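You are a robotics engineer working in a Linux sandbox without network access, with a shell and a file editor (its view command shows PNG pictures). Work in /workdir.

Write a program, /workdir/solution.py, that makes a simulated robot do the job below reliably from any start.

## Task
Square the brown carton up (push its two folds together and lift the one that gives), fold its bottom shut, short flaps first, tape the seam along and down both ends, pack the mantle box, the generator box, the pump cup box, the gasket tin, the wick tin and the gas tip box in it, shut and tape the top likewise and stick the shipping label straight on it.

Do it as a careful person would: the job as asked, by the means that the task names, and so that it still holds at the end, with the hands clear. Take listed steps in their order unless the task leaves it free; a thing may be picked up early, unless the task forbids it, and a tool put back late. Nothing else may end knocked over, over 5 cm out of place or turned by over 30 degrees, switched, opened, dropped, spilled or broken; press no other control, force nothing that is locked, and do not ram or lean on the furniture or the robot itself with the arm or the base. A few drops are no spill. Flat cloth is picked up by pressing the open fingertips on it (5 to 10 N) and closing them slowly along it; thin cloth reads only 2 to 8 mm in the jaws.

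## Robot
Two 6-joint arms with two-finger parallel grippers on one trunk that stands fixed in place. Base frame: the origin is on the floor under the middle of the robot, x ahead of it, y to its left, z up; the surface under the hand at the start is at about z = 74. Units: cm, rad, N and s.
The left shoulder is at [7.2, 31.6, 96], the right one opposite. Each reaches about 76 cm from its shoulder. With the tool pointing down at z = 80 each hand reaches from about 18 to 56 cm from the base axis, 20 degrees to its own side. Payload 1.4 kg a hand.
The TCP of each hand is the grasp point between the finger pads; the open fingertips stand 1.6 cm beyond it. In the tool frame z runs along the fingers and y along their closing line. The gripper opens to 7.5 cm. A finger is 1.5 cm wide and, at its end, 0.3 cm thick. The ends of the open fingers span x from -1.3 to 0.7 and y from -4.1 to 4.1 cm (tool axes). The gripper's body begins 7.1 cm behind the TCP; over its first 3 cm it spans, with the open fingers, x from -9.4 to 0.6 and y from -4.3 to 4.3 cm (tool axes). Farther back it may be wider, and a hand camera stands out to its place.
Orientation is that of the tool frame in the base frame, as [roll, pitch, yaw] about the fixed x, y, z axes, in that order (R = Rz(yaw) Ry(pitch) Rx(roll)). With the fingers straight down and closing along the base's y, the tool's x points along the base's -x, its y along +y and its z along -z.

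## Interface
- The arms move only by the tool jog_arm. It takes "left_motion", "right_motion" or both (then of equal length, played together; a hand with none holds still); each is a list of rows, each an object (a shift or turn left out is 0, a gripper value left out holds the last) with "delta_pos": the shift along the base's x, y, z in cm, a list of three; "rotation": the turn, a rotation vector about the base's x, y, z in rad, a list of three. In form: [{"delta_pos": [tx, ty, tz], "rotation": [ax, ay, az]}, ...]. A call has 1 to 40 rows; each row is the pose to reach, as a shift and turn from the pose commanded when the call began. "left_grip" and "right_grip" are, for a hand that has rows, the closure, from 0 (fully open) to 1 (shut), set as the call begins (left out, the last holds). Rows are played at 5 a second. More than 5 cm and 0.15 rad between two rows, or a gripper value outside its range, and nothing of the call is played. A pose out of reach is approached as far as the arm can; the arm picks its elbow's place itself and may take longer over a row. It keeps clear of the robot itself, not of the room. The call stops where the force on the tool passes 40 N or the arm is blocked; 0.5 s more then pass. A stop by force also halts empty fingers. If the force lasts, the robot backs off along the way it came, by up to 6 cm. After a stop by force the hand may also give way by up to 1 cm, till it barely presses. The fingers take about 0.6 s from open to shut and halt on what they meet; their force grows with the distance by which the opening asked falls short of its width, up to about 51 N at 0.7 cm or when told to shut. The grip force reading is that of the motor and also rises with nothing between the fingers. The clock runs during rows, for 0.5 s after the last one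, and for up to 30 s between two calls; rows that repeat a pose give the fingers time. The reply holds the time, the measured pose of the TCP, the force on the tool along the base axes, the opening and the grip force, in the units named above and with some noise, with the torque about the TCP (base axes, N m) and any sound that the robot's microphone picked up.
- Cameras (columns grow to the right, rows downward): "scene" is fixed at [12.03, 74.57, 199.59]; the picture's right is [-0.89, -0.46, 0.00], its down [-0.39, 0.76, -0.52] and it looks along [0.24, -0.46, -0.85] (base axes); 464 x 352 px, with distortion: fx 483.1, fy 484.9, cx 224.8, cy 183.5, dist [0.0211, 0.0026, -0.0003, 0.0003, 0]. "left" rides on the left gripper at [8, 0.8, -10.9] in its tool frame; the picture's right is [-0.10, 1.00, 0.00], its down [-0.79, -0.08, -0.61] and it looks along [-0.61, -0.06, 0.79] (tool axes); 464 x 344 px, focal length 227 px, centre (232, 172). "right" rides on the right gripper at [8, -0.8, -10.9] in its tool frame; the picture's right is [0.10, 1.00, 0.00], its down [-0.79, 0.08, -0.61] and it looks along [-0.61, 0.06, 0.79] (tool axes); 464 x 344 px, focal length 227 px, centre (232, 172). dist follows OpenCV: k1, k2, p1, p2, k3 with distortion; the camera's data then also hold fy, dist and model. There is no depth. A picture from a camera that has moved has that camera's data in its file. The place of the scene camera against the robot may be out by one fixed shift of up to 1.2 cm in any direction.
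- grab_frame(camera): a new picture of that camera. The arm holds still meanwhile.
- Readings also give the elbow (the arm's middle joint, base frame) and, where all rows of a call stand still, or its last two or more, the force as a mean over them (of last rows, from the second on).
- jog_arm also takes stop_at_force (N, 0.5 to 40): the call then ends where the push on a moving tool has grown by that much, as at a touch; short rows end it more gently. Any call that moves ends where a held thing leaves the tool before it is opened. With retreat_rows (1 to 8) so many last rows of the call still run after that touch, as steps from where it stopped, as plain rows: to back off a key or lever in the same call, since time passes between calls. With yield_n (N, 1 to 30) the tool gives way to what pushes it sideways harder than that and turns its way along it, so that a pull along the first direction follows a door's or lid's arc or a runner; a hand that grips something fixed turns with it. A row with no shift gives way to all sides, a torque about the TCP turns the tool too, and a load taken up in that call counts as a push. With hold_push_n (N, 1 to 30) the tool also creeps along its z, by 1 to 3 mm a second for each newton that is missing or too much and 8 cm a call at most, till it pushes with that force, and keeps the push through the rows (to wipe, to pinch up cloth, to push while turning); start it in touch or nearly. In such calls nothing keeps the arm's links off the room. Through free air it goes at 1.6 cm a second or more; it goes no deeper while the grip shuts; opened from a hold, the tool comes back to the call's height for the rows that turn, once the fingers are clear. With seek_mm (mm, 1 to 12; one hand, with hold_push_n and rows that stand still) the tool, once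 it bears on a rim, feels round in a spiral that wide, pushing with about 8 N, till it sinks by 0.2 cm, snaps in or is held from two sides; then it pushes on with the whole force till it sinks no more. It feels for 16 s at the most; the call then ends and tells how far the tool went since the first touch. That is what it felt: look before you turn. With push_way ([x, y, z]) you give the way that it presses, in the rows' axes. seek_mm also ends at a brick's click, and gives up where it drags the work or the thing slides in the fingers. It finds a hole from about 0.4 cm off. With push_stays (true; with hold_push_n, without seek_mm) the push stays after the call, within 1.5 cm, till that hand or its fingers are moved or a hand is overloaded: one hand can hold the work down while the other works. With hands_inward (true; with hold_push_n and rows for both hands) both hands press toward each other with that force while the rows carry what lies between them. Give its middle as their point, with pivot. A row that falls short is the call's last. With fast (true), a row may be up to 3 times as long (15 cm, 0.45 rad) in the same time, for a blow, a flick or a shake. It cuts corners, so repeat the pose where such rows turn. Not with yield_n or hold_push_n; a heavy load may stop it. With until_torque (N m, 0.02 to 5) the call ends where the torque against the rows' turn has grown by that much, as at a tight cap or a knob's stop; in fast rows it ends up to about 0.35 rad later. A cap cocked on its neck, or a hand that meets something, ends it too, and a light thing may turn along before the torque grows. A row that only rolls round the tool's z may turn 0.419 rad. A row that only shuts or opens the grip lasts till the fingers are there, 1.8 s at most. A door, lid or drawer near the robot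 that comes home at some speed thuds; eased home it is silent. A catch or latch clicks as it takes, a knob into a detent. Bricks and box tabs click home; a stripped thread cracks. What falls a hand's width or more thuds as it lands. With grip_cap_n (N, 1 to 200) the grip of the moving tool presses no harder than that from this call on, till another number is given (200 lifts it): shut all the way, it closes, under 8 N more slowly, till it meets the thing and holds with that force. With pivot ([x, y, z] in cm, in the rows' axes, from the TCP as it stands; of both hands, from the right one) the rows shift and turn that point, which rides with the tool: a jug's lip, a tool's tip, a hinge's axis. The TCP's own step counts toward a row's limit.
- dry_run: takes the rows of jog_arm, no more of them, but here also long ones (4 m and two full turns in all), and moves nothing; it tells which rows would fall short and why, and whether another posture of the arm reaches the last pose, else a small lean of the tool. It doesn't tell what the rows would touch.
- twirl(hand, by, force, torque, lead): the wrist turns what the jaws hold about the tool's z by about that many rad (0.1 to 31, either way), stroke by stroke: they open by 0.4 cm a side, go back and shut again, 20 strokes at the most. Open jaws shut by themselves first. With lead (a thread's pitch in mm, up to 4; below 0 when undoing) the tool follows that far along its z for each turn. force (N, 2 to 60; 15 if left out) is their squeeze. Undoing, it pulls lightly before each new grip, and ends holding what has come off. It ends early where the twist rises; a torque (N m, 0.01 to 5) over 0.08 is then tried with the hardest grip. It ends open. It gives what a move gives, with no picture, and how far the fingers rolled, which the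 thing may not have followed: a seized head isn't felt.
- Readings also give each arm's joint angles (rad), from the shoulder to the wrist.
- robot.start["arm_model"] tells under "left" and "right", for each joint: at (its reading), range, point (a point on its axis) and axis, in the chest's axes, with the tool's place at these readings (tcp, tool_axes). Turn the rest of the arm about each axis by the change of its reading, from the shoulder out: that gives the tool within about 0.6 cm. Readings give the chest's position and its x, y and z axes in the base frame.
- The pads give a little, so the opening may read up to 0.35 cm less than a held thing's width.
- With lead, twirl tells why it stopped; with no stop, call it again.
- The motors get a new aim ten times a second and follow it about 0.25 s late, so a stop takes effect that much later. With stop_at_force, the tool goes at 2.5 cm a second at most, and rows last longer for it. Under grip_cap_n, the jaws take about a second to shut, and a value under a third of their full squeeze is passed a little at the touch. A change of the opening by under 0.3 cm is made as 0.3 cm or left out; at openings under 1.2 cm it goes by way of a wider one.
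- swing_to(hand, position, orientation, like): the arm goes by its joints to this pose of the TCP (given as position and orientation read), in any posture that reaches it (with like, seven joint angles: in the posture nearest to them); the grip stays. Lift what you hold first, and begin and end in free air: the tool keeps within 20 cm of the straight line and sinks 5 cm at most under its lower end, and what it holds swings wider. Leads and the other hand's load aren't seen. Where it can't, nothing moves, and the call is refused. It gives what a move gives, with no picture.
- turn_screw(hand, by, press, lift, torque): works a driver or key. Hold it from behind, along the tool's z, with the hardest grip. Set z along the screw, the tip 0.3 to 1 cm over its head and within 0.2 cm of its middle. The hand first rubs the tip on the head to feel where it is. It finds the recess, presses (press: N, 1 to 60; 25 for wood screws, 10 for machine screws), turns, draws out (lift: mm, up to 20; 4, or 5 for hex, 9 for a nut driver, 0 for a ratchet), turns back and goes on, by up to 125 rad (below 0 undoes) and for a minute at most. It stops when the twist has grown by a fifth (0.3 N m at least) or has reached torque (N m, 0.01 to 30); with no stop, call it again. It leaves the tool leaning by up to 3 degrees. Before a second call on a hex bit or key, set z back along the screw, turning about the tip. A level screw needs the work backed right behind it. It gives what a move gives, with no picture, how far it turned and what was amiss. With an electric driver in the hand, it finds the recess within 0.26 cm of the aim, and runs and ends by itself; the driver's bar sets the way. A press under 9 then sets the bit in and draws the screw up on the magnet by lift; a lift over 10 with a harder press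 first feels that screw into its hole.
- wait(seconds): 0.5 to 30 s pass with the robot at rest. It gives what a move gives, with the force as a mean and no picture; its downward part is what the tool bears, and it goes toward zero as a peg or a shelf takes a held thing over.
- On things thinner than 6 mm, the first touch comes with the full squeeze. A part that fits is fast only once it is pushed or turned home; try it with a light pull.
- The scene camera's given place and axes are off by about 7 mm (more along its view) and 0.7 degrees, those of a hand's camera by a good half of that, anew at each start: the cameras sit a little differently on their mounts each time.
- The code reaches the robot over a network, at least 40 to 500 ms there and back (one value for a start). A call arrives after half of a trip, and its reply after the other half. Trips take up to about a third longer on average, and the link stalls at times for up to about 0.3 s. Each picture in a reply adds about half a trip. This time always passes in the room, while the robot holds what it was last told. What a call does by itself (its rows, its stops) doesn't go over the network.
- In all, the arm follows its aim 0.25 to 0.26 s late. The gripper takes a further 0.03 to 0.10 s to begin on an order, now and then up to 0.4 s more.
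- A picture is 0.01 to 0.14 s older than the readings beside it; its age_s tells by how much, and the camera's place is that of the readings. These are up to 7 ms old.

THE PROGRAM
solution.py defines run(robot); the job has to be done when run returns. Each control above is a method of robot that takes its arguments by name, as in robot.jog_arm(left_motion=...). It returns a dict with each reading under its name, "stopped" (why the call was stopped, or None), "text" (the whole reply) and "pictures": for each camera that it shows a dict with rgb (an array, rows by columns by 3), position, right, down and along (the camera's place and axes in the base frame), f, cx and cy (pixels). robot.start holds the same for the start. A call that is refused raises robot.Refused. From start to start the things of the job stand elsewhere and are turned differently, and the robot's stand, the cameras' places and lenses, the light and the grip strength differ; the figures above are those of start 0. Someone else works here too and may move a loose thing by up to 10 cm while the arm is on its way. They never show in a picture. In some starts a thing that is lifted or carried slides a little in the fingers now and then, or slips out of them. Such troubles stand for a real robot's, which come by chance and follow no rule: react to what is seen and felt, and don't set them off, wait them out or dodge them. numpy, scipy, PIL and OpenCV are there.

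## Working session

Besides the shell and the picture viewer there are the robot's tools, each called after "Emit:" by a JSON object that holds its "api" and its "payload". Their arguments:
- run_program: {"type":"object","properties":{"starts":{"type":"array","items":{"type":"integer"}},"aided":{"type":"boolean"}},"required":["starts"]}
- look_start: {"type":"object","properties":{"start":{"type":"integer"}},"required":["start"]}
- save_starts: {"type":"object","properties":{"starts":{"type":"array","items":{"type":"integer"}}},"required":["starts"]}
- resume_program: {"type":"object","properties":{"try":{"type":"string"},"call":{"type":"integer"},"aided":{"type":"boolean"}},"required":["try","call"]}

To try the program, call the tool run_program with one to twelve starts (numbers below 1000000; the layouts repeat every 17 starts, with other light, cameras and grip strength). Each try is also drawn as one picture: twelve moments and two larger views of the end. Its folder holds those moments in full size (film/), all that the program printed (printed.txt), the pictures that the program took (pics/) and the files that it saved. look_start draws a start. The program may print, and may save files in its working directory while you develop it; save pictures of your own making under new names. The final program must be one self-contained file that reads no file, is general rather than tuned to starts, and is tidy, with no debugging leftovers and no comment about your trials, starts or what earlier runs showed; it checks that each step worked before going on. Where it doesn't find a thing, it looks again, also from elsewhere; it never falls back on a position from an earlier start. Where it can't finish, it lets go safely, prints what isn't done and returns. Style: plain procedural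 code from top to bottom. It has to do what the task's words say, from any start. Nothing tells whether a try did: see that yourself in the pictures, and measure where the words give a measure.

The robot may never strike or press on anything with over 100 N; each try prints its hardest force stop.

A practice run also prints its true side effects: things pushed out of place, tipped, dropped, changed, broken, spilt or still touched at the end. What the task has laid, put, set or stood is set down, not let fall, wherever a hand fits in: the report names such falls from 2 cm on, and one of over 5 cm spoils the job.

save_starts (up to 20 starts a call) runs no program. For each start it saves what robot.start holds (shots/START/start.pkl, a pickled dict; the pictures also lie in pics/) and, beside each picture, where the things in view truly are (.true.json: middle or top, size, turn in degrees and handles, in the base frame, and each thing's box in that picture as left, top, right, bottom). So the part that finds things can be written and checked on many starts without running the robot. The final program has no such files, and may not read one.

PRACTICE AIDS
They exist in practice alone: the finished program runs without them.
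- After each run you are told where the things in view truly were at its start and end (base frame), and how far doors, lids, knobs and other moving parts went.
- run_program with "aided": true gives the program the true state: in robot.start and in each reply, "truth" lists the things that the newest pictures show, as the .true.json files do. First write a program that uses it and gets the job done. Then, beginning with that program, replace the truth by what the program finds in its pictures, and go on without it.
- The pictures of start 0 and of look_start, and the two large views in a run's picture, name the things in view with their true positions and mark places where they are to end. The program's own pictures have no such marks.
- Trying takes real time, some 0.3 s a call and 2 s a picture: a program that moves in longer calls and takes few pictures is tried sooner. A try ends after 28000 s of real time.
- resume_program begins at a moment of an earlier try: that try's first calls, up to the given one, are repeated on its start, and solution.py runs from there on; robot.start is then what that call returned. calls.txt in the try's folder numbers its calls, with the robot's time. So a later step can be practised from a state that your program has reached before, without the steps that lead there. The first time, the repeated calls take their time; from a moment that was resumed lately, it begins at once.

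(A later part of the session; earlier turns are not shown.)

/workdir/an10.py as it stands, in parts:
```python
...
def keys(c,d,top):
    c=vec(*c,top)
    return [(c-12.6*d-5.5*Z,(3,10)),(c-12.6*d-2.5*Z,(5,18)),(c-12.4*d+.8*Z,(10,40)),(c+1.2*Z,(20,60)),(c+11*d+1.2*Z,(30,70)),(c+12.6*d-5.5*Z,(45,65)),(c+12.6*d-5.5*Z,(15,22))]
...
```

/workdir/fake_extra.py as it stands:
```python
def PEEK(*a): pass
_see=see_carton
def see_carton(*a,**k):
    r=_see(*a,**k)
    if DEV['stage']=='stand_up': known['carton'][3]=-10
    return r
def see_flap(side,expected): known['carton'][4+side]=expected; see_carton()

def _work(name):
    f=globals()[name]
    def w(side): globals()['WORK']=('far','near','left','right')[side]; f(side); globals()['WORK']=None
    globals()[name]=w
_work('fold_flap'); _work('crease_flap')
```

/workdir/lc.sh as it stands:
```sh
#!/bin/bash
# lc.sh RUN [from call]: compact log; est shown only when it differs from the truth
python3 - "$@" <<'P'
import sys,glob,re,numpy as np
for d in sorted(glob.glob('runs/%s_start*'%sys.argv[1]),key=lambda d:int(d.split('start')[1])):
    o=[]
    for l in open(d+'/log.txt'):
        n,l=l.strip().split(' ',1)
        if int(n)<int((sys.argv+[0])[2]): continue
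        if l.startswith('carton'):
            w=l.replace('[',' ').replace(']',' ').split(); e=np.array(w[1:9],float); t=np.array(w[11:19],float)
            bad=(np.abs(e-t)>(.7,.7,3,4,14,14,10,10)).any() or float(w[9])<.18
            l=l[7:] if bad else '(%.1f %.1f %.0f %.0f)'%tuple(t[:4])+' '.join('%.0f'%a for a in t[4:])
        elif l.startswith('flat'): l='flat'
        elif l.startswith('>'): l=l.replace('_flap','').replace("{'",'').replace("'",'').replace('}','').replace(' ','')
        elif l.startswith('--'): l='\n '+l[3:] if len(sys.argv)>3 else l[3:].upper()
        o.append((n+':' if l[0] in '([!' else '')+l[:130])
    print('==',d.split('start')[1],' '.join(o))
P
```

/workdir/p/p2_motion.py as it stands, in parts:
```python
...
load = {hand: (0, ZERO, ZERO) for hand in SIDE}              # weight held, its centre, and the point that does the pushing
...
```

Emit:
{"api": "resume_program", "payload": {"try": "runs/121_start16", "call": 142, "aided": true}}

```text
start 16: the program ran to its end; ended at 344 s after 14 calls; force stops 0; side effects: none; picture: runs/122_start16/film.png
truly, at the start (base frame, cm): brown carton middle [40.2, -0.7, 74.2], turned -91.0 degrees; mantle box middle [56.8, 30.3, 76.7], turned -96.0 degrees; brown carton inside top [35.7, -0.7, 81.8], turned -91.0 degrees; generator box middle [35.3, 31.3, 76.4], turned -96.0 degrees; pump cup box middle [56.0, 19.8, 76.6], turned -92.0 degrees; gasket tin middle [46.3, 31.5, 76.4], turned -96.0 degrees; wick tin middle [45.6, 20.5, 76.8], turned -92.0 degrees; gas tip box middle [34.5, 20.3, 76.5], turned -91.0 degrees; brown carton back bottom flap middle [31.0, -15.6, 75.1], turned to 0.0 degrees (shut 90.0, open 0.0); brown carton front bottom flap middle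 [31.3, -0.6, 74.2], turned to 0.0 degrees (shut 90.0, open 0.0); brown carton left bottom flap middle [31.7, 2.9, 74.8], turned to 0.0 degrees (shut 90.0, open 0.0); order board middle [45.5, 26.0, 74.6], turned -94.0 degrees; brown carton back wall middle [39.9, -15.7, 75.1], turned to 178.0 degrees (shut 90.0, open 0.0); brown carton left wall middle [40.2, 2.8, 74.8], turned to 2.0 degrees (shut 90.0, open 0.0); brown carton back top flap middle [48.8, -15.9, 75.1], turned to 0.0 degrees (shut 90.0, open 0.0); brown carton left top flap middle [48.7, 2.6, 74.8], turned to 0.0 degrees (shut 90.0, open 0.0)
truly, at the end (base frame, cm): brown carton middle [42.3, 1.9, 86.6], turned -176.0 degrees; mantle box middle [56.8, 30.3, 76.7], turned -96.0 degrees; generator box middle [35.3, 31.3, 76.4], turned -96.0 degrees; pump cup box middle [56.0, 19.8, 76.6], turned -92.0 degrees; gasket tin middle [46.3, 31.5, 76.4], turned -96.0 degrees; wick tin middle [45.6, 20.5, 76.8], turned -92.0 degrees; gas tip box middle [34.5, 20.3, 76.5], turned -91.0 degrees; shipping label middle [41.4, -51.7, 82.7], turned -92.0 degrees; brown carton front bottom flap middle [42.5, -0.8, 94.4], turned to 46.2 degrees (shut 90.0, open 0.0); brown carton back bottom flap middle [43.2, -10.6, 94.3], turned to 47.0 degrees (shut 90.0, open 0.0); brown carton right bottom flap middle [35.5, -6.3, 91.5], turned to 86.8 degrees (shut 90.0, open 0.0); brown carton back wall middle [43.4, -13.4, 86.6], turned to 90.2 degrees (shut 90.0, open 0.0); brown carton right wall middle [31.7, -6.6, 86.6], turned to 89.8 degrees (shut 90.0, open 0.0); brown carton left bottom flap middle [50.2, -5.2, 91.5], turned to 87.7 degrees (shut 90.0, open 0.0); brown carton front top flap middle [42.3, 1.8, 77.8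], turned to 2.0 degrees (shut 90.0, open 0.0); brown carton right top flap middle [31.8, -6.5, 78.2], turned to 1.2 degrees (shut 90.0, open 0.0)
truly, parts that move: brown carton back bottom flap turns from 90 (shut) to 0 (open) degrees: 0 at the start, -11.8 to 90.3 on the way, 47 at the end; brown carton front bottom flap turns from 90 (shut) to 0 (open) degrees: 0 at the start, -1.4 to 90.3 on the way, 46.2 at the end; brown carton left bottom flap turns from 90 (shut) to 0 (open) degrees: 0 at the start, 0 to 165 on the way, 87.7 at the end; brown carton back wall turns from 90 (shut) to 0 (open) degrees: 178 at the start, 45 to 178 on the way, 90.2 at the end; brown carton left wall turns from 90 (shut) to 0 (open) degrees: 2 at the start, 2 to 135 on the way, 89.8 at the end; brown carton back top flap turns from 90 (shut) to 0 (open) degrees: 0 at the start, -1.3 to 4.5 on the way, 2 at the end; brown carton left top flap turns from 90 (shut) to 0 (open) degrees: 0 at the start, -1.6 to 0 on the way, -1.1 at the end; brown carton front top flap turns from 90 (shut) to 0 (open) degrees: 0 at the start, -0.6 to 4.4 on the way, 2 at the end
DONE 156 343.2
```

```bash
cd /workdir && ./lc.sh 122; sed -n 150,359p job.py
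```

```text
== 16 FOLD_FLAPS >fold2 149:[42.7 -6.5] [4 -4 86 80 46 -8] 0.25 true [42.4 -7.4] [5 -3 90 90 46 -5] z86.6 >fold3 156:(42.8 -5.8 4 -0)88 87 46 47 DONE
    L=[ongun(*gunpose(roller,turn(Z,a)@d,lam),SIG,18.7) for a in range(-10,11)]
    return L[np.argmax([min(ik('right',*l)[1],.18)-.001*abs(i-10) for i,l in enumerate(L)])]+(F,)
def roller():
    p,R=pose('right'); return p+R@S.W['load_right'][2]
def take_gun():
    for k in range(3):
        if FAKE: r,f,t=vec(67.6,-29.2,78.1),X,Y
        else:
            go('right',vec(44,-28,96),tool(vec(.35,0,-1),-X),tag='#',grip=0); see('right'); r,f,t=gun()
        S.W['gun']=(r,f,t); p,R=ongun(r,f,t,SIG,18.7)
        path({'right':[(p-12*R[:,2]+6*Z,R),(p-5*R[:,2],R)]},tag='#',grip={'right':.2},grip_cap_n=200)
        go('right',p,R,step=.6,hold=2,tag='#'); grip('right',1,hold=5)
        S.W['load_right']=(5,R.T@(r-14*f+4*t-p),R.T@(r-p))
        for z in (3,11):
            ok=go('right',p+z*Z,R,step=.8,hold=2);see()
            if not ok: break
        if ok: return
        S.W['load_right']=(0,0*X,0*X); S.W['carry_right']=0
    raise RuntimeError('no gun')
def hold(C,f,w,up=0,V=0,y=0):
    d=unit(f-.25*w); R=tool(tilted(d,38+1.5*up),-d); return C-2*f+y*w+(up-.06*V)*Z-1.6*R[:,2],R,-V*Z
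def anchor(C,f,w,up=0,V=0,y=5.8):
    d=unit(.45*f-w); R=tool(tilted(d,42),-f-.45*w); return C+2*f+y*w+(up-.08*V)*Z-1.6*R[:,2],R,-V*Z
def press_flaps():
    C,f,w=rim(92.4,GUESS)
    path({'left':[hold(C,f,w,10),hold(C,f,w,5.5)]},grip={'left':0},tag='#')
    path({'left':[hold(C,f,w,3,1),hold(C,f,w,1.2,6)]},step=.5,tag='#');see()
    go('left',*hold(C,f,w,1.2,7),grip=.6,hold=4,tag='#');see()
    go('left',*hold(C,f,w,0,13),hold=1);see()
def gun_up():
    C,f,w=rim(92.4,GUESS); S.W['box']=C,f,w; d=-f
    p,R=S.aim['right'][:2]
    L=jointwise('right',(p+vec(-4,0,8),turn(Y,-12)@R),gunat(C+16*f-19*w+6*Z,turn(Z,-12)@d,55),gunat(C+15*f-10*w+2*Z,turn(Z,-7)@d,28),gunat(C+14.5*f-2*Z,d,18),n=6)
    if FAKE: print('CLOSE',*[fm(p+R@S.W['load_right'][2],0) for p,R in L])
    path({'right':L},step=2,hold=2);see()
def troller():
    o=S.truth['red tape gun']; c=np.array(o['centre']); v=np.array(o['handles'][0])-c
    s=turn(Z,o['yaw'])@-Y; s=turn(np.cross(Z,s),o['tilt']-90)@s; v=unit(v-s*(v@s)); f=turn(s,-13.8)@-v; t=np.cross(s,f)
    return c+14.15*f-5.05*t,f,t
def st(tag,*L,pic=None):
    C,f,w=S.W['box']; d=-f; M=np.array([f,w,Z])
    path({'right':[gunat(C+x*f+z*Z,d,l,H*f-V*Z) for x,z,l,H,V in L]},step=.5,ang=.05,tag='#',hold=2)
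    if FAKE: return
    snap('scene'); T=S.truth
    if pic: save(pic,'right'); T=dict(T,**S.truth); S.truth=T
    r,n,t=troller(); print(tag,'read',fm(M@(roller()-C)),'true',fm(M@(r-C)),'lam %.0f'%np.degrees(np.arcsin(n@f)),fm(effort('right'),0),end='');carton()
def tape1():
    st('near',(13.5,-5,9,0,0))
    st('wall',(12.55,-5,9,0,0),(12.55,-5,9,-4,0))
    st('up',(12.55,-3,11,-4,0))
    st('up',(12.55,-1,15,-4,0))
    st('up',(12.55,0,15,-2,0),(12,1.8,15,-1.5,0))
    st('dn',(9,1.8,15,0,0),(9,1.2,15,0,3),(9,1,15,0,9))
def tape2():
    C,f,w=S.W['box']
    path({'left':[hold(C,f,w,-.4),hold(C-2*f,f,w,2,0,1),hold(C-2*f,f,w,3,0,10),anchor(C,f,w,2.5,0,9),anchor(C,f,w,1.5)]},step=1.5,tag='#');see()
    path({'left':[anchor(C,f,w),anchor(C,f,w,0,11)]},step=.5,tag='#',grip={'left':1});see()
    st('top',(3,1,25,-1,9),(-3,1,35,-1,9))
    st('top',(-10,1.2,48,0,7))
    st('top',(-10.2,1.2,50,0,0),(-12.3,.5,52,0,0),(-12.8,-1.9,52,0,0))
    st('wall',(-12,-2.2,52,0,0),(-12,-2.2,52,4,0))
    st('wall',(-12,-2.2,52,7,0))
    st('wall',(-12,-3.5,52,7,0))
    st('wall',(-12,-5,52,7,0))
    for l in (44,36,28): st('cut',(-12,-5,l,6,0))
    st('off',(-12,-5,28,0,0),(-16,-5.4,22,0,0))
def put_gun():
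    C,f,w=S.W['box']; d=-f; r,gf,gt=S.W['gun']; p,R=ongun(r,gf,gt,SIG,18.7)
    path({'left':[anchor(C,f,w),anchor(C,f,w,4,0,10),anchor(C,f,w,8,0,22)]},step=2,tag='#')
    L=jointwise('right',gunat(C-15*f+2*Z,d,30)[:2],gunat(C-8*f+5*Z,d,40)[:2],gunat(C+10*f-8*w+7*Z,d,60)[:2],(p+vec(-4,0,19),turn(Y,-12)@R),(p+8*Z,R),n=6)
    if FAKE: print('CLOSE',*[fm(p+R@S.W['load_right'][2],0) for p,R in L])
    path({'right':L},step=2.5,hold=2,tag='#');trim('right');see()
    go('right',p+.3*Z,R,step=.6,tag='#'); S.W['load_right']=(0,0*X,0*X)
    go('right',p,R,hold=8,tag='#'); grip('right',.3)
    path({'right':[(p-6*R[:,2],R),(p-12*R[:,2]+8*Z,R)]},tag='#');see()
LOOK=max((look('left',vec(53,-8,88),vec(x,y,z),vec(*u)) for x in (58,61) for y in (6,10,14) for z in (92,96,100) for u in ((1,0,0),(0,0,1),(1,0,1),(0,1,0),(-1,0,0),(1,0,-1))),key=lambda l:ik('left',*l)[1]-(l[0][2]<95))
def inspect():
    C,f,w=S.W['box']
    go('right',*look('right',C-11*f-3*Z,C+vec(-24,-12,6),-Z),tag='#',grip=0); save('e1','right')
    go('right',vec(36,-26,100),tool(vec(.4,.3,-1),-Y),tag='#')
    p,R=vec(50,8,100),tool(vec(.5,-.6,-.8),vec(1,.8,0))
    for k in (1,2):
        go('left',*LOOK,tag='#',grip=0)
    save('e2','left')
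def shift(C,w,C2,w2):
    def at(C,w,gap=0,up=0,F=0): return lambda h:brace(h,C+7.6*SIDE[h]*w,SIDE[h]*w,gap,up)+(-F*SIDE[h]*w,)
    both([at(C,w,4,9),at(C,w,2.5)],tag='#',grip={'left':0,'right':0},step=2)
    both([at(C,w),at(C,w,F=3),at(C2,w2,F=3)],step=.6,ang=.04,tag='#',hold=2)
    both([at(C2,w2),at(C2,w2,3)],step=1,tag='#')
def clamp(h,G,roll,gap=0,F=0):
    o=SIDE[h]*Y; z=unit(-o+.24*X-.165*Z)
    return G+(8.0+gap)*o-1.5*z,tool(z,turn(Y,roll)@X),-F*o
def flip1():
    C,f,w=frame(GUESS); C[2]=90; y=0
    shift(C,w,vec(C[0],y,90),Y)
    C,f,w=frame((vec(42.3,0,86.6),X,Y)); G=vec(C[0]-6.5,C[1],87.4)
    both([lambda h:clamp(h,G+2*Z,25,4),lambda h:clamp(h,G,20,2.5)],grip={'left':1,'right':1},tag='#',step=2,ang=.1)
    both([lambda h:clamp(h,G,20),lambda h:clamp(h,G,20,0,5)],step=.6,tag='#',hold=2)
    for x,z,r in ((37,92,40),(39,97,75),(42,97,105),(47,95,110),(51,91.2,112)):
        both([lambda h:clamp(h,vec(x,y,z),r,0,5)],step=.7,ang=.05,tag='#',hold=1);bx()
    G=vec(51,y,91.2)
    both([lambda h:clamp(h,G,112),lambda h:clamp(h,G,112,3),lambda h:clamp(h,G+6*Z,112,8)],step=1,tag='#');park(vec(40,y,0))
PACK=vec(42,4,74)
def flip2():
    C,M=bx((vec(49,1,85.35),turn(Y,90))); f,w=unit(M[:,2]*[1,1,0]),unit(M[:,1]*[1,1,0])
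    P=C*[1,1,0]-10.4*f+7.67*w+85.6*Z; R=turn(w,-82)@tool(-Z,-f)
    path({'right':[(vec(30,-28,102),tool(vec(.3,0,-1),-X))],'left':[(P-5.5*f+9*Z+w,turn(w,18)@R)]},tag='#',grip={'left':.45})
    path({'left':[(P-4.8*f+.7*Z,R),(P,R)]},step=1,tag='#',hold=2); grip('left',1,hold=5)
    E=PACK+vec(0,7.67,15.8)
    def at(p,th): return p,turn(Y,-th)@tool(-Z,-X)
    path({'left':[(P+3*Z,R),at(vec(39,9.5,92),55),at(vec(40.5,10.5,94),25),at(E+2.5*Z,-3)]},step=1,ang=.05,tag='#',hold=1);bx()
    go('left',*at(E-.5*Z,-7),step=.5,hold=1);bx(); grip('left',.6)
    go('left',*at(E+7*Z,15),tag='#');bx()
ITEMS={'mantle box':(7,5,3),'generator box':(9,2.6,2.4),'gasket tin':(5,5,2.4),'pump cup box':(5,4,2.8),'wick tin':(4.2,4.2,3.2),'gas tip box':(4.2,3.6,2.6)}
def upright(guess):
    C,M=bx((guess,np.eye(3))); f=unit(M[:,0]*[1,1,0])*np.sign(M[0,0]); return C*[1,1,0],f,np.cross(Z,f)
def grasp(name,c,yaw,least=0,off=0):
    best=[]
    for a0 in range(0,360,15 if 'tin' in name else 90 if ITEMS[name][0]<4.5 else 180):
        e=turn(Z,yaw+a0)@X; p=vec(c[0],c[1],77.8)+off*e
        for dy in (0,-9,9,-18,18):
            for side in (0,-8,8):
                a=turn(Z,dy)@e; w=np.cross(Z,a)
                for pit in range(least,46,3):
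                    R=turn(w,-pit)@turn(a,side)@tool(-Z,-a); q=p+(1-math.cos(math.radians(pit)))*-1.6*Z
                    if min(ik('left',q+k*Z,R)[1] for k in (0,3))>.07:
                        best.append((pit+2*abs(side)+.9*abs(dy)+3*(a0%180>0 and 'box' in name)+2*abs(ik('left',q,R)[0][5]),pit,side,dy,q,R)); break
    return min(best,key=lambda b:b[0])[1:]
def down(p,f,least=0,want=.07):
    for a in range(least,45):
        R=turn(np.cross(Z,f),-a)@tool(-Z,-f)
        if ik('left',p,R)[1]>want: break
    return p,R
def pack():
    C,f,w=upright(vec(42.8,3.2,0))
    if FAKE: import lay; S.truth=lay.load(1)
    T=dict(S.truth); need=lambda n:grasp(n,T[n]['centre'],T[n]['yaw'])[0]
    a,b,c=sorted(('gasket tin','pump cup box','gas tip box'),key=need)
    if ITEMS[a][1]<ITEMS[b][1]: a,b=b,a
    plan=[('wick tin',-3,5.9,78.4,24,0),(c,3,5.9,78.4,24,0),('generator box',-2.6,.2,78.3,0,2.6),('mantle box',3,.2,78.3,0,1.8),(b,-2.6,0,80.7,0,.6),(a,3,0,81.3,0,.8)]
    for name,y,x,z,pitch,off in plan:
        C,f,w=upright(vec(42.8,3.2,0))
        o=T[name]; *info,p,R=grasp(name,o['centre'],o['yaw'],pitch,off); inw=-outward('left',p); print(name,info)
        def above(k):
            q=p+k*Z+inw*max(0,k-3)*.6; return q,lean('left',q,R,.07)
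        side=down(C+16*w+99*Z,f)
        path({'left':jointwise('left',side,above(12),above(4.5),n=3)},grip={'left':0},step=3,ang=.12,tag='#')
        go('left',p,R,step=.8,hold=2,tag='#'); grip('left',1,hold=8,grip_cap_n=12)
        at=lambda x,y,zz,pit=0:down(C+x*f+y*w+zz*Z,f,pit)
        path({'left':[above(3),above(12)]+jointwise('left',above(12),side,at(-.5,0,97),n=3)[3:]+[at(-.5,0,90),at(-.5,0,83.5)]},step=2,ang=.1,tag='#')
        L=[at(1.3,y,83.5),at(1.3,y,max(80.5,z+1))]+([at(3,y,80,10)] if pitch else [])+[at(x,y,z+1,pitch)]
        path({'left':L},step=.7,ang=.05,tag='#'); go('left',*at(x,y,z,pitch),step=.4,hold=2)
        grip('left',1-min(7.5,S.r['left_gripper_width']+1.4)/7.5,hold=3)
        path({'left':[at(x,y,z+1.8,pitch),at(1.3,y,83.5),at(0,0,85),at(-.5,0,90),at(-.5,0,97)]},step=1.2,ang=.07,tag='#')
        if not FAKE:
            snap('left'); print([(n[:4],fm((np.array(S.truth[n]['centre'])-C)@np.array([f,w,Z]).T),S.truth[n]['tilt']) for n in ITEMS if n in S.truth and S.truth[n]['centre'][1]<15])
def peek():
    r=vec(54.4,-39.9,82.7)
    for k,frm in enumerate((r+vec(-17,0,10),r+vec(-12,12,3),r+vec(-10,0,20),r+vec(-20,4,0))):
        c=[look('right',r-3*X,frm,u) for u in (Z,-Z,X,-X,Y,-Y,X+Z,X-Z,-X-Z,Z-X)]
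        c=[l for l in c if l[0][2]>87 and ik('right',*l)[1]>.03]
        if c: path({'right':jointwise('right',c[0])},grip={'right':0},tag='#',hold=2); FAKE or save('h%d'%k,'right')
    go('right',vec(30,-28,102),tool(vec(.3,0,-1),-X),tag='#')
def carry():
    C,f,w=upright(vec(44.5,4,0)); S.W['dz']=-7.4
    at=lambda C,f,z:(C*[1,1,0]+7.67*np.cross(Z,f)+z*Z,turn(np.cross(Z,f),-18)@tool(-Z,-f))
    path({'left':[at(C-2*f,f,96)]},grip={'left':.4},tag='#',grip_cap_n=200); go('left',*at(C,f,90.3),step=1,tag='#',hold=2); grip('left',1,hold=5)
    go('left',*at(TOP[0],TOP[1],90.7),step=1,ang=.05,hold=2); upright(C); go('left',*at(TOP[0],TOP[1],90.3),tag='#'); grip('left',.6)
    p,R=at(TOP[0]-3*X,TOP[1],96); go('left',p,lean('left',p,R),tag='#'); park(TOP[0]); upright(C)
TAPE2=(vec(43,-6,79.2),turn(Z,8)@X,turn(Z,8)@Y)
def slide2():
    C,f,w=rim(91.8); d=max(0,(C-TAPE2[0])@f)
    path({'left':[brace('left',C+11*f,f,2.5,11),brace('left',C+11*f,f,2.5)]},grip={'left':1},tag='#')
    path({'left':[brace('left',C+11*f,f,-d-.5)]},step=.6,tag='#',hold=2)
    path({'left':[brace('left',C+11*f,f,2-d),brace('left',C+11*f,f,2-d,11)]},tag='#'); park(C)
    C,f,w=rim(91); shift(C,w,vec(C[0],TAPE2[0][1],C[2]),TAPE2[2]); park(C); rim(91)
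def lab():
    if FAKE: return vec(54.4,-39.9,82.7),X
    snap('right'); T=S.truth; snap('scene'); o=dict(T,**S.truth)['shipping label']; print('   L',S.n,o['centre'],o['yaw'],o['tilt'],o['size'],o['foot_top_z'])
    return np.array(o['centre']),turn(Z,o['yaw']+90)@X
def onlabel(E,f,pit=20,d=.4,up=0): 
    R=tool(tilted(f,90-pit),np.cross(f,Z)); return E+d*f+up*Z,R
def take_label():
    c,f=lab(); E=c-5.7*f
    path({'right':jointwise('right',onlabel(E,f,40,-7,10),onlabel(E,f,25,-4,.7),n=4)},grip={'right':.55},tag='#',hold=2); trim('right'); FAKE or save('h0','right')
    go('right',*onlabel(E,f,25,.8,0),step=.6,hold=2); grip('right',1,hold=5); lab()
    for k,(L,a) in enumerate(((2.4,25),(3.5,35),(5,45),(7,50),(9,50),(12,50))):
        r=math.radians(a); go('right',*onlabel(E,f,a+8,.8+L-L*math.cos(r),L*math.sin(r)),step=.4,hold=2); print(fm(effort('right'),0)); lab(); FAKE or save('h%d'%k,'right')
    go('right',*onlabel(E,f,30,-3,14),step=1,hold=2); lab()
def dab(C,f,w,x,y,up=0,V=0):
    d=unit(.3*f-w); R=tool(tilted(d,35),-Z); return C+x*f+y*w+up*Z-1.6*R[:,2],R,-V*Z
def stick():
    C,f,w=rim(91.9,GUESS); E=C-5.7*f+3.2*w
    def at(L,a,up=0): r=math.radians(a); return onlabel(E,f,max(22,a-10),.8+L-L*math.cos(r),L*math.sin(r)+up)
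    path({'right':[at(11,35,7),at(11,35,2)],'left':[dab(C,f,w,5,16,10)[:2]]*2},tag='#',hold=2);lab()
    for L,a in ((11,35),(8,30),(5,25),(3,20)):
        go('right',*at(L,a),step=.5,tag='#',hold=2);lab()
    path({'left':[dab(C,f,w,4,4.5,4),dab(C,f,w,4,3.2,1.5)]},tag='#',grip={'left':1})
    path({'left':[dab(C,f,w,4,3.2),dab(C,f,w,4,3.2,0,6)]},step=.5,hold=2);lab(); FAKE or save('h0','right')
    grip('right',.8);lab(); FAKE or save('h1','right')
    for k,d in enumerate((-1,-3,-7)):
        go('right',*onlabel(E,f,22,d,1.6),step=.5,hold=2);print(fm(effort('right'),0));lab(); FAKE or save('h%d'%(k+2),'right')
    go('right',*onlabel(E-14*w,f,40,-7,12),tag='#')
    for x in (2,0,-2,-4.5):
        path({'left':[dab(C,f,w,x+2,3.2,1),dab(C,f,w,x,3.2,1),dab(C,f,w,x,3.2),dab(C,f,w,x,3.2,0,5)]},step=.6,hold=1,tag='#');lab()
    path({'left':[dab(C,f,w,x,3.2),dab(C,f,w,x,8,10)]},step=1.5,tag='#');lab(); FAKE or save('h5','right')
def again(f):
    def g(): f()
    g.__name__=f.__name__+'2'; return g
STAGES=[hook,square,stand,true_up,far_flap,near_flap,crimps,front_flap,back_flap,slide,take_gun,press_flaps,gun_up,tape1,tape2,put_gun,flip1,flip2,carry]+[again(f) for f in (far_flap,near_flap,crimps,front_flap,back_flap)]+[slide2]+[again(f) for f in (take_gun,press_flaps,gun_up,tape1,tape2,put_gun)]+[take_label,stick]
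```

```bash
cd /workdir && cat fake.py col.py
```

```text
"""python3 fake.py [from_stage:]to_stage starts... : IK / clearance check of the job on recorded layouts, with ideal perception"""
from off import *
import sys
src=source()+"\nBLOB=None\nSTOP=None\nEXTRA=''\n"+open('dev.py').read()
span=sys.argv[1].split(':'); S=list(map(int,sys.argv[2:])) or range(17)
for s in S:
    g={'__name__':'job'}; exec(src,g); G=type('G',(),{})(); G.__dict__=g; G.DEV['fake']=True
    f='v/known_%d.pkl'%s
    if not os.path.exists(f):
        V,T=surveyed(g,s); G.take_stock(V); pickle.dump(G.known,open(f,'wb'))
    for k,v in pickle.load(open('v/cal_%d.pkl'%s,'rb')).items(): g[k].update(v)
    G.known.update(pickle.load(open(f,'rb'))); worst={}
    class Robot:
        start={}
        def __init__(r):
            r.w={h:7.5 for h in G.SIDE}; r.q={h:G.SURVEY[-1] for h in G.SIDE}; r.c={h:G.forward(h,r.q[h])[:2] for h in G.SIDE}; r.start=r.reply()
        def reply(r): return dict({h+'_joint angles':np.insert(r.q[h],2,0) for h in G.SIDE},**{h+'_gripper_width':r.w[h] for h in G.SIDE},stopped=None,text='',clock=0)
        def jog_arm(r,**a):
            H=[h for h in G.SIDE if h+'_motion' in a]; c0=dict(r.c); st=G.DEV['stage']
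            for k in range(len(a[H[0]+'_motion'])):
                for h in H:
                    row=a[h+'_motion'][k]; r.c[h]=(c0[h][0]+row['delta_pos'],G.rotation(row['rotation'])@c0[h][1])
                    note(st,'stand',G.stand_room(h,G.inverse(h,*r.c[h])),h[0]+fm(r.c[h][0],0))
                note(st,'arms',G.clearance(r.c),fm(r.c['left'][0],0)+fm(r.c['right'][0],0))
            for h in H:
                q=G.inverse(h,*r.c[h]); r.q[h]=q-G.torques(h,q,r.c[h][1],G.aim[h][2])/G.STIFFNESS-G.lag[h]
                if h+'_grip' in a: r.w[h]=max(7.5*(1-a[h+'_grip']),g['HELD'].get(st.rstrip('2'),.27) if a[h+'_grip']>.99 else 0)
            return r.reply()
    def note(st,kind,v,info):
        if v>1: return
        f=sys._getframe(); N=[]
        while f.f_code.co_name!='run': N.append(f.f_code.co_name); f=f.f_back
        N=[n for n in N if n not in ('note','jog_arm','move','go','both','grip','command_for','<listcomp>','<dictcomp>','w','<lambda>')]
        st=st,'/'.join(n[:5] if n=='swing' else n for n in N[:1+(N[0]=='swing')][::-1])
        if v<worst.get((st,kind),(9,))[0]: worst[st,kind]=(v,info,G.DEV['n'])
    cf=G.command_for
    def command_for(h,w):
        q=G.inverse(h,*w[:2]); m=np.minimum(q-G.LOW,G.HIGH-q); m[2]*=.25
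        if 'carton' in G.known and 'rim' in G.known and G.DEV['stage'] not in g['NOCOL']:
            key=(tuple(G.known['carton']),G.known['rim'])
            if g.get('PK')!=key: g['PK']=key; g['PN']=G.carton_points(*key)
            if np.linalg.norm(w[0][:2]-key[0][:2])<36 and w[0][2]<key[1]+22:
                for part,(d,pan) in G.hand_room(h,*w[:2],*g['PN']).items():
                    if part not in ('fing','stalk') and pan!=g.get('WORK'): note(G.DEV['stage'],'box',d-.3,h[0]+' '+part+'-'+pan+fm(w[0],0))
        note(G.DEV['stage'],'ik',G.margin(h,*w),h[0]+fm(w[0],0)+('j%d'%(m.argmin()+1) if m.min()<G.margin(h,*w)+.08 else 'S')); return cf(h,w)
    g.update(command_for=command_for,HELD={},look=lambda h:{'hand':h},fit=lambda m,x,*a,**k:(np.array(x,float),.6),survey=lambda:None)
    g['NOCOL']=('stand_up',); exec(open('col.py').read(),g); exec(open('fake_extra.py').read(),g)
    G.STEPS[0]=lambda:None; G.STOP=span[-1]; out=[]; g['print']=lambda *a,**k:out.append(' '.join(map(str,a)))
    G.run(Robot()); names=[f.__name__ for f in G.STEPS]; names=[n+'2'*(n in names[:i]) for i,n in enumerate(names)]; i0=names.index(span[0]) if len(span)>1 and span[0] in names else 0
    print(s,out[-1][:150],*['| %s %s %.2f %s'%(k[0][1]+'2'*k[0][0].endswith('2'),k[1],v[0],v[1]) for k,v in worst.items() if v[0]<{'box':.7,'ik':.01,'arms':.3,'stand':.2}[k[1]] and names.index(k[0][0])>=i0],flush=True)
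"""clearance between a hand (true pose) and the carton; exec'd after the job source"""
def carton_points(state,rim):
    c,F=open_carton(rim)(np.r_[state,np.zeros(8)][:8]); P=[];N=[]
    for k,f in enumerate(F):
        a,b,cc,d=c[f]; n=max(2,int(np.linalg.norm(b-a)/.6)); m=max(2,int(np.linalg.norm(d-a)/.8))
        u,v=np.meshgrid(np.linspace(0,1,n),np.linspace(0,1,m)); p=a+u.reshape(-1,1)*(b-a)+v.reshape(-1,1)*(d-a); P.append(p); N+=[['wL','wN','wR','wF','far','near','left','right'][k]]*len(p)
    return np.vstack(P),np.array(N)
def _box(L,lo,hi):
    d=np.maximum(np.array(lo)-L,L-np.array(hi)); return np.linalg.norm(np.maximum(d,0),axis=1)+np.minimum(d.max(1),0)
def _cap(L,a,b,r):
    a,b=np.array(a,float),np.array(b,float); t=np.clip((L-a)@(b-a)/((b-a)@(b-a)),0,1); return np.linalg.norm(L-a-t[:,None]*(b-a),axis=1)-r
def hand_room(hand,p,R,P,N,w=0):
    L=(P-p)@R; J=forward(hand,inverse(hand,p,R))[2]
    D={'body':_box(L,(-9.4,-4.3,-10.1),(.6,4.3,-7.1)),'motor':_cap(L,(-4.4,0,-11),(-4.4,0,-17),3.3),'cam':_cap(L,(8,0,-10.9),(8.1,0,-11),1.8),'stalk':_cap(L,(7,0,-11.5),(0,0,-12),.6),
       'wrist':_cap(P,J[3],J[4],3.5),'fore':_cap(P,J[2]+.3*(J[3]-J[2]),J[3],3),
       'fing':np.min([_cap(L,(x,s*(w/2+y),z),(x0,s*(w/2+.8),-7),.7) for s in (1,-1) for x,y,z,x0 in ((-.3,.2,-2,-.3),(-1,.2,-2,-4))],0)}
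    return {k:(d.min(),N[d.argmin()]) for k,d in D.items()}
def show_room(*a,most=2.5,**k): return ' '.join('%s-%s %.1f'%(n,v[1],v[0]) for n,v in hand_room(*a,**k).items() if v[0]<most)
```

```bash
cd /workdir && sed -n 136,152p job.py; grep -n "def ongun" -A6 lib*.py job.py | head -20; grep -n "def brace" -A8 job.py | head -14; python3 - <<'P'
import json,glob,pickle
s=pickle.load(open('shots/1/start.pkl','rb'))
print(s.keys())
P
ls shots/1/pics; cat shots/1/pics/*scene*.true.json | python3 -c "
import json,sys
d=json.load(sys.stdin)
for o in (d if isinstance(d,list) else d.get('things',d)):
    if 'gun' in o['name'] or 'label' in o['name'] or 'tape' in o['name']: print(o)
"
```

```text
    C,f,w=rim(92.1)
    fold('right','left',C,-w,7.5,(15,30,60,102),1.5);see()
GUESS=(vec(42,-7.8,86.7),turn(Z,2)@X,turn(Z,2)@Y)
SIG=35
def slide():
    if not FAKE: see(); assert all(S.truth.get('brown carton %s bottom flap'%k,{'now':50})['now']>35 for k in ('front','back'))
    C,f,w=frame((vec(47.5,-7,86.7),turn(Z,12)@X,turn(Z,12)@Y)); C[2]=91; C2=vec(41,-7.8,91); w2=turn(Z,2)@Y
    def at(C,w,gap=0,up=0,F=0): return lambda h:brace(h,C+7.6*SIDE[h]*w,SIDE[h]*w,gap,up)+(-F*SIDE[h]*w,)
    both([at(C,w,4,9),at(C,w,2.5)],tag='#',grip={'left':0,'right':0},step=2)
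    both([at(C,w),at(C,w,F=3),at(C2,w2,F=3)],step=.6,ang=.04,tag='#',hold=2)
    C3,f3,w3=frame(GUESS); C2+=(GUESS[0]-C3)*[1,1,0]
    both([at(C2,w2,F=3)],step=.6,ang=.04,tag='#',hold=2)
    both([at(C2,w2),at(C2,w2,2),at(C2,w2,5,9)],step=1,tag='#');park(C2);see()
def gunat(roller,d,lam,F=0*X):
    L=[ongun(*gunpose(roller,turn(Z,a)@d,lam),SIG,18.7) for a in range(-10,11)]
    return L[np.argmax([min(ik('right',*l)[1],.18)-.001*abs(i-10) for i,l in enumerate(L)])]+(F,)
def roller():
lib1.py:118:def ongun(roller, f, t, sig=30, a=19.5):
lib1.py-119-    s = np.cross(f, t); g = math.radians(sig)
lib1.py-120-    return roller - a * f + 2.8 * t, tool(f * math.sin(g) - s * math.cos(g), -f * math.cos(g) - s * math.sin(g))
lib1.py-121-def gunpose(roller, d, lam):
lib1.py-122-    l = math.radians(lam)
lib1.py-123-    return roller, -Z * math.cos(l) - d * math.sin(l), -d * math.cos(l) + Z * math.sin(l)
lib1.py-124-def box(cam='scene',guess=None):
76:def brace(h,H,o,gap=0,up=0):
77-    """fingertips against the wall under the crease H, whose outward normal is o"""
78-    w=np.cross(Z,o); side=w*np.sign(w[1])*SIDE[h] if abs(o[0])>.7 else -X
79-    if o[0]>.7:
80-        p=H+(.9+gap)*o+1*side+(up-1.8)*Z; return p,lean(h,p,tool(.25*o-.75*side-Z,side))
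81-    R=tool(-1.1*o-.2*side-Z,side) if o[0]<-.7 else tool(-(1.2 if "dz" in S.W else 1.5)*o-Z,-Z)
82-    p=H+(.5+gap)*o+(up-1)*Z-1.5*R[:,2]
83-    return p,lean(h,p,R)
84-def push(h,H,o,a,gap=0,k=1,wide=1):
dict_keys(['stopped', 'text', 'clock', 'left_position', 'left_orientation', 'left_contact_force', 'left_wrist_torque', 'left_gripper_width', 'left_gripper_force', 'left_joint angles', 'left_elbow', 'right_position', 'right_orientation', 'right_contact_force', 'right_wrist_torque', 'right_gripper_width', 'right_gripper_force', 'right_joint angles', 'right_elbow', 'chest position', 'chest axes', 'pictures', 'arm_model'])
000_left.json
000_left.png
000_left.true.json
000_right.json
000_right.png
000_right.true.json
000_scene.json
000_scene.png
000_scene.true.json
{'name': 'shipping label', 'centre': [54.4, -39.9, 82.7], 'size': [7.6, 11.4, 0.0], 'yaw': -89.0, 'tilt': 0, 'foot_top_z': [82.6, 82.8], 'box': [264, 45, 303, 70]}
{'name': 'red tape gun', 'centre': [53.5, -24.4, 78.1], 'size': [30.7, 12.5, 5.8], 'yaw': 1.0, 'tilt': 0, 'foot_top_z': [75.2, 81.0], 'handles': [[44.2, -26.3, 78.1]], 'box': [231, 65, 295, 113]}
```

```bash
cd /workdir && ls runs/107_start1 runs/107_start1/film; cat runs/107_start1/printed.txt | tail -50 | cut -c1-220
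```

```text
runs/107_start1:
calls.txt
film
film.png
log.pkl
pics
printed.txt
solution.py
states.pkl

runs/107_start1/film:
00_469s.png
01_580s.png
02_629s.png
03_671s.png
04_682s.png
05_699s.png
06_706s.png
07_724s.png
08_743s.png
09_752s.png
10_760s.png
11_794s.png
336  r p[49.0 -27.3 80.8] e[-0.2 -0.0 -0.3] a[0 1 0] F[6 2 -7] w2.18  
   T 337 ftf=48 btf=48 bbf=90 | carton [39.6 1.3 79.2] y7 t90 | gun [53.3 -25.4 80.5] y0 t1
338  r p[49.5 -27.2 89.2] e[0.4 0.0 0.1] a[0 -1 1] F[1 2 -7] w2.18  
   T 339 btf=48 ftf=48 rtf=88 | carton [39.6 1.3 79.2] y7 t90 | gun [53.8 -25.4 89.0] y0 t1
-- press_flaps2 339
   B1 [39.6, 1.3, 79.2] 7.0
   T 343 ltf=89 btf=60 ftf=76 lw=90 rtf=89 | carton [39.6 1.2 79.2] y7 t90 | gun [53.9 -25.4 89.2] y0 t1
   T 345 ltf=89 ftf=81 btf=79 lw=90 rtf=89 | carton [39.6 0.5 79.2] y6 t90 | gun [53.9 -25.5 89.2] y0 t1
346  l p[37.7 -6.6 85.6] e[0.1 -0.2 0.1] a[0 -1 1] F[-1 2 15] w3.00  
   T 347 ltf=90 ftf=90 btf=89 lw=90 rtf=90 | carton [39.6 0.5 79.2] y6 t90 | gun [53.9 -25.5 89.2] y0 t1
-- gun_up2 347
   B 348 3 [40.5 -7.1 79.2] rot [10 -180 -0]
349  r p[50.0 -15.2 105.3] e[-0.2 0.2 0.5] a[1 -0 -0] F[-9 2 -7] w2.18  
350  r p[51.7 -5.6 102.3] e[-0.1 0.2 0.7] a[1 -0 -0] F[-6 -1 -6] w2.18  
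   T 351 ltf=90 ftf=90 btf=89 lw=90 rtf=90 | carton [39.6 0.5 79.2] y6 t90 | gun [54.7 -5.4 98.5] y11 t92
-- tape12 351
near read [13.7 0.4 -4.2] true [12.1 0.0 -4.2] lam 5 [-1 -1 0]   T 353 ltf=90 ftf=90 btf=89 lw=90 rtf=90 | carton [39.6 0.5 79.2] y6 t90 | gun [56.1 -5.2 95.4] y13 t91
354 # r p[52.8 -5.4 99.3] e[0.0 0.3 0.4] a[1 -0 -0] F[12 1 -4] w2.18  heard: rip
wall read [12.8 0.6 -4.6] true [11.6 -0.0 -4.7] lam 6 [-4 -2 2]   T 355 ltf=90 ftf=90 btf=89 lw=90 rtf=90 | carton [39.6 0.5 79.2] y6 t90 | gun [55.5 -5.3 94.9] y13 t91
356 # r p[52.2 -5.5 100.8] e[0.1 0.3 -0.1] a[1 -0 0] F[8 1 -5] w2.18  heard: rip
up read [12.8 0.6 -3.1] true [11.7 0.0 -3.1] lam 8 [-4 -2 0]   T 357 ltf=90 ftf=90 btf=89 lw=90 rtf=90 | carton [39.6 0.5 79.2] y6 t90 | gun [55.1 -5.4 96.6] y12 t91
358 # r p[51.0 -5.7 103.0] e[0.1 0.2 0.2] a[1 -0 0] F[11 0 -5] w2.18  heard: rip
up read [12.8 0.5 -0.8] true [11.6 0.1 -0.9] lam 12 [-4 -1 -1]   T 359 ltf=90 ftf=90 btf=89 lw=90 rtf=90 | carton [39.6 0.5 79.2] y6 t90 | gun [54.0 -5.6 99.0] y11 t91
up read [10.2 0.6 1.5] true [8.5 0.0 1.5] lam 7 [-0 -1 0]   T 361 ltf=90 ftf=90 btf=89 lw=90 rtf=90 | carton [39.6 0.5 79.2] y6 t90 | gun [52.3 -5.7 101.1] y12 t91
362 # r p[47.3 -6.4 104.4] e[0.0 -0.0 -0.4] a[-1 2 -1] F[3 -1 5] w2.18  heard: rip
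dn read [8.5 -0.2 0.6] true [6.8 -0.2 0.7] lam 9 [0 -0 -8]   T 363 ltf=90 ftf=90 btf=90 lw=90 rtf=90 | carton [39.6 0.5 79.2] y6 t90 | gun [50.0 -6.3 100.5] y6 t90
-- tape22 363
   T 365 ftf=90 rtf=90 btf=90 fbf=90 lw=90 | carton [39.6 0.5 79.2] y6 t90 | gun [50.1 -6.3 100.6] y6 t90
   T 367 ftf=90 rtf=90 btf=90 fbf=90 rbf=90 | carton [39.6 0.5 79.2] y6 t90 | gun [50.0 -6.3 100.6] y6 t90
368 # r p[29.0 -8.4 103.0] e[-0.1 -0.1 0.0] a[-0 2 -0] F[4 -0 6] w2.18  heard: rip, rip, rip, rip, rip, rip
top read [-3.6 -0.1 0.8] true [-4.9 0.2 0.4] lam 30 [0 1 -10]   T 369 ftf=90 rtf=90 btf=90 fbf=90 rbf=90 | carton [39.6 0.5 79.2] y6 t90 | gun [32.9 -8.1 100.2] y7 t91
370 # r p[18.6 -9.9 100.6] e[-0.0 -0.1 -0.2] a[-0 1 -1] F[3 -1 2] w2.18  heard: rip, rip, rip
top read [-10.4 -0.4 0.8] true [-11.3 -0.3 0.3] lam 44 [0 1 -7]   T 371 ftf=90 rtf=90 btf=90 fbf=90 rbf=90 | carton [39.6 0.5 79.2] y6 t90 | gun [23.0 -9.4 98.9] y7 t90
top read [-12.7 -0.1 -1.4] true [-14.0 0.1 -2.4] lam 47 [3 4 -3]   T 373 ftf=90 rtf=90 btf=90 fbf=90 rbf=90 | carton [39.6 0.5 79.2] y6 t90 | gun [19.7 -10.9 95.7] y17 t91
wall read [-11.8 -0.1 -2.2] true [-13.2 0.0 -3.2] lam 47 [7 6 -5]   T 375 ftf=90 rtf=90 btf=90 fbf=90 rbf=90 | carton [39.8 0.4 79.2] y7 t90 | gun [20.6 -10.9 95.0] y17 t91
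376 # r p[17.3 -12.3 96.7] e[1.2 -0.2 0.2] a[-1 -4 -2] F[-2 -2 -5] w2.18  heard: rip
wall read [-9.9 -1.0 -1.2] true [-11.4 -1.0 -2.4] lam 51 [7 5 -4]   T 377 ftf=90 rtf=90 btf=90 fbf=90 rbf=90 | carton [40.5 0.4 79.2] y15 t90 | gun [21.6 -11.1 95.4] y14 t89
378 # r p[17.3 -12.3 95.7] e[1.2 -0.2 0.5] a[-1 -4 -2] F[-4 -3 -1] w2.18  heard: rip
wall read [-9.9 -1.0 -2.2] true [-11.4 -1.0 -3.5] lam 51 [10 9 -6]   T 379 ftf=90 rtf=90 btf=90 fbf=90 rbf=90 | carton [40.5 0.4 79.2] y15 t90 | gun [21.6 -11.1 94.3] y14 t89
wall read [-9.9 -0.9 -3.5] true [-11.4 -0.9 -4.8] lam 51 [12 11 -8]   T 381 ftf=90 rtf=90 btf=90 fbf=90 rbf=90 | carton [40.5 0.4 79.2] y15 t90 | gun [21.6 -11.0 93.0] y14 t89
382 # r p[19.2 -11.6 95.7] e[1.1 -0.1 0.3] a[-0 -4 -1] F[-6 -1 -9] w2.18  heard: rip
cut read [-9.8 -0.6 -3.9] true [-11.4 -0.8 -4.9] lam 43 [4 2 -2]   T 383 ftf=90 rtf=90 btf=90 fbf=90 rbf=90 | carton [40.5 0.4 79.2] y15 t90 | gun [23.3 -10.5 93.8] y15 t89
384 # r p[20.8 -10.1 97.4] e[0.8 -0.1 0.6] a[0 -4 -1] F[-7 -5 -6] w2.18  heard: rip, snap
cut read [-10.0 -0.4 -3.7] true [-11.9 -0.3 -4.8] lam 35 [5 2 -1]   T 385 ftf=90 rtf=90 btf=90 fbf=90 rbf=90 | carton [40.6 0.4 79.2] y15 t90 | gun [24.7 -9.4 94.7] y9 t90
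cut read [-10.3 0.0 -4.0] true [-12.3 0.3 -4.7] lam 27 [5 1 -2]   T 387 ftf=90 rtf=90 btf=90 fbf=90 rbf=90 | carton [40.7 0.4 79.2] y14 t90 | gun [26.4 -8.7 95.2] y8 t91
off read [-15.1 0.3 -4.4] true [-16.8 0.3 -4.8] lam 20 [-0 0 -1]   T 389 ftf=90 rtf=90 btf=90 fbf=90 rbf=90 | carton [40.7 0.4 79.2] y14 t90 | gun [23.8 -9.0 95.2] y8 t91
-- put_gun2 389
   T 395 btf=90 bbf=90 ftf=90 | carton [40.4 0.5 79.2] y15 t90 | gun [53.8 -25.6 86.1] y-1 t1
398 grip r p[49.2 -27.3 78.1] e[0.0 -0.0 0.0] a[-0 -0 0] F[1 -0 0] w5.28  
   T 400 btf=90 ftf=90 ltf=90 rtf=90 | carton [40.4 0.5 79.2] y15 t90 | gun [53.7 -25.6 78.1] y-1 t0
```

View /workdir/runs/107_start1/film.png

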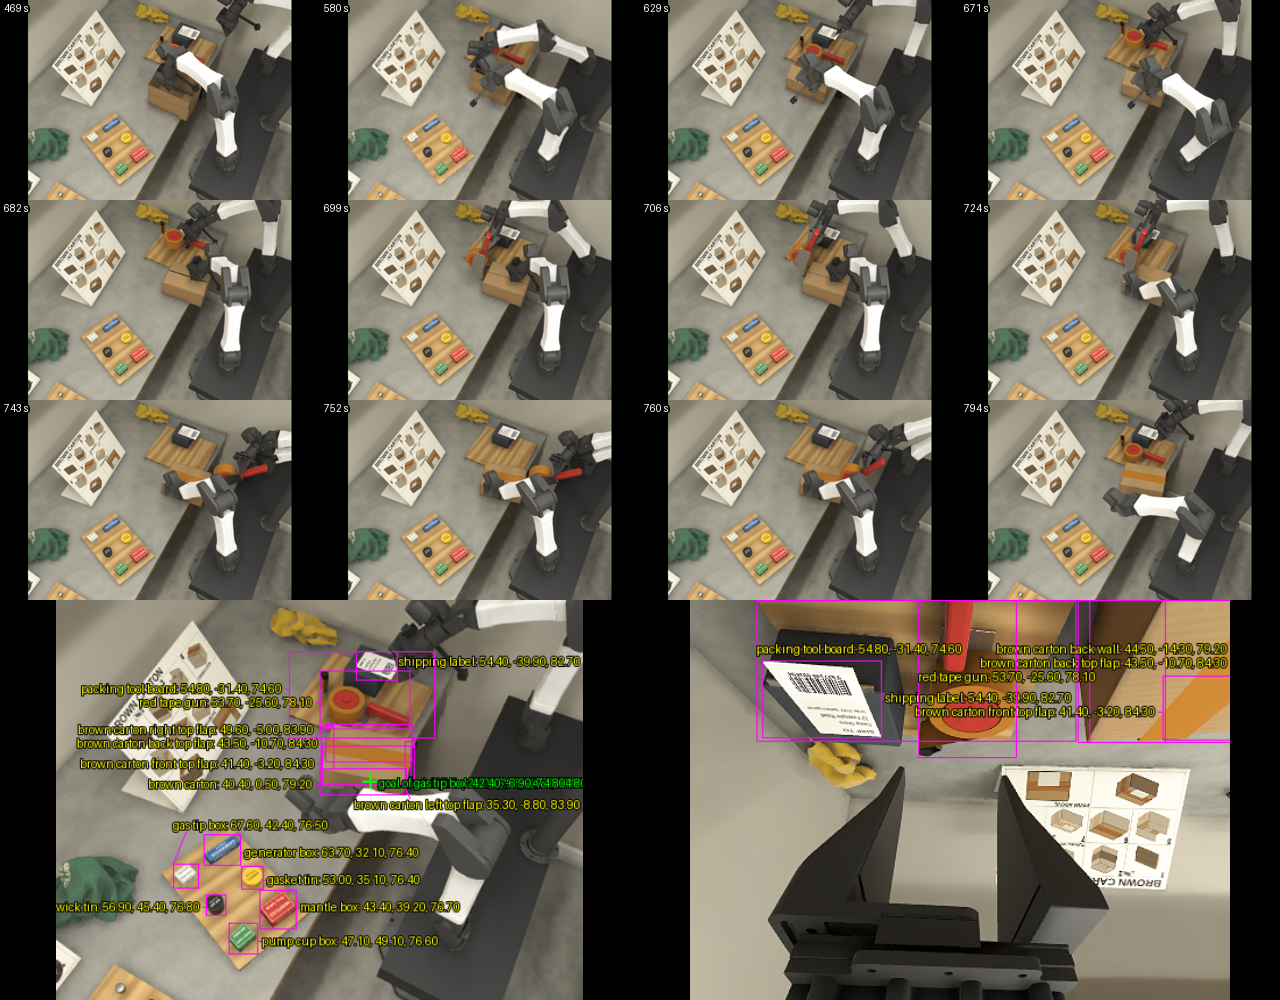

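```bash
cd /workdir && ls runs/097_start1 runs/097_start1/pics | head -40; ls runs/08[0-3]*/ runs/07[3-9]*/ | grep png | sort | uniq -c; cat mont.py
```

```text
runs/097_start1:
calls.txt
e1.png
e2.png
film
film.png
log.pkl
pics
printed.txt
solution.py
states.pkl

runs/097_start1/pics:
203_scene.json
203_scene.png
205_scene.json
205_scene.png
207_scene.json
207_scene.png
209_scene.json
209_scene.png
211_scene.json
211_scene.png
213_scene.json
213_scene.png
215_scene.json
215_scene.png
217_scene.json
217_scene.png
219_scene.json
219_scene.png
221_scene.json
221_scene.png
223_scene.json
223_scene.png
225_scene.json
225_scene.png
227_scene.json
227_scene.png
229_scene.json
     11 film.png
      3 t0.png
      3 t1.png
      4 t2.png
      4 t3.png
      2 t4.png
import sys,cv2,numpy as np
out=sys.argv[1];cols=int(sys.argv[2]);sc=float(sys.argv[3])
ims=[]
for f in sys.argv[4:]:
    im=cv2.imread(f)
    im=cv2.resize(im,None,fx=sc,fy=sc,interpolation=cv2.INTER_CUBIC if sc>1 else cv2.INTER_AREA)
    cv2.putText(im,f.split('/')[-1][:-4],(3,14),0,0.5,(0,255,255),1)
    ims.append(im)
H=max(i.shape[0] for i in ims);W=max(i.shape[1] for i in ims)
ims=[cv2.copyMakeBorder(i,0,H-i.shape[0],0,W-i.shape[1],0) for i in ims]
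while len(ims)%cols: ims.append(ims[0]*0)
cv2.imwrite(out,np.vstack([np.hstack(ims[i:i+cols]) for i in range(0,len(ims),cols)]))
```

```bash
cd /workdir && ls -d runs/08*/t?.png runs/07*/t?.png; python3 mont.py v/m.png 3 1 runs/083_start1/t?.png runs/082_start1/t[01].png runs/097_start1/e1.png runs/097_start1/e2.png 2>&1 | tail -1
```

```text
runs/075_start1/t0.png
runs/075_start1/t1.png
runs/075_start1/t2.png
runs/075_start1/t3.png
runs/078_start1/t0.png
runs/078_start1/t1.png
runs/078_start1/t2.png
runs/078_start1/t3.png
runs/082_start1/t0.png
runs/082_start1/t1.png
runs/082_start1/t2.png
runs/082_start1/t3.png
runs/082_start1/t4.png
runs/083_start1/t2.png
runs/083_start1/t3.png
runs/083_start1/t4.png
```

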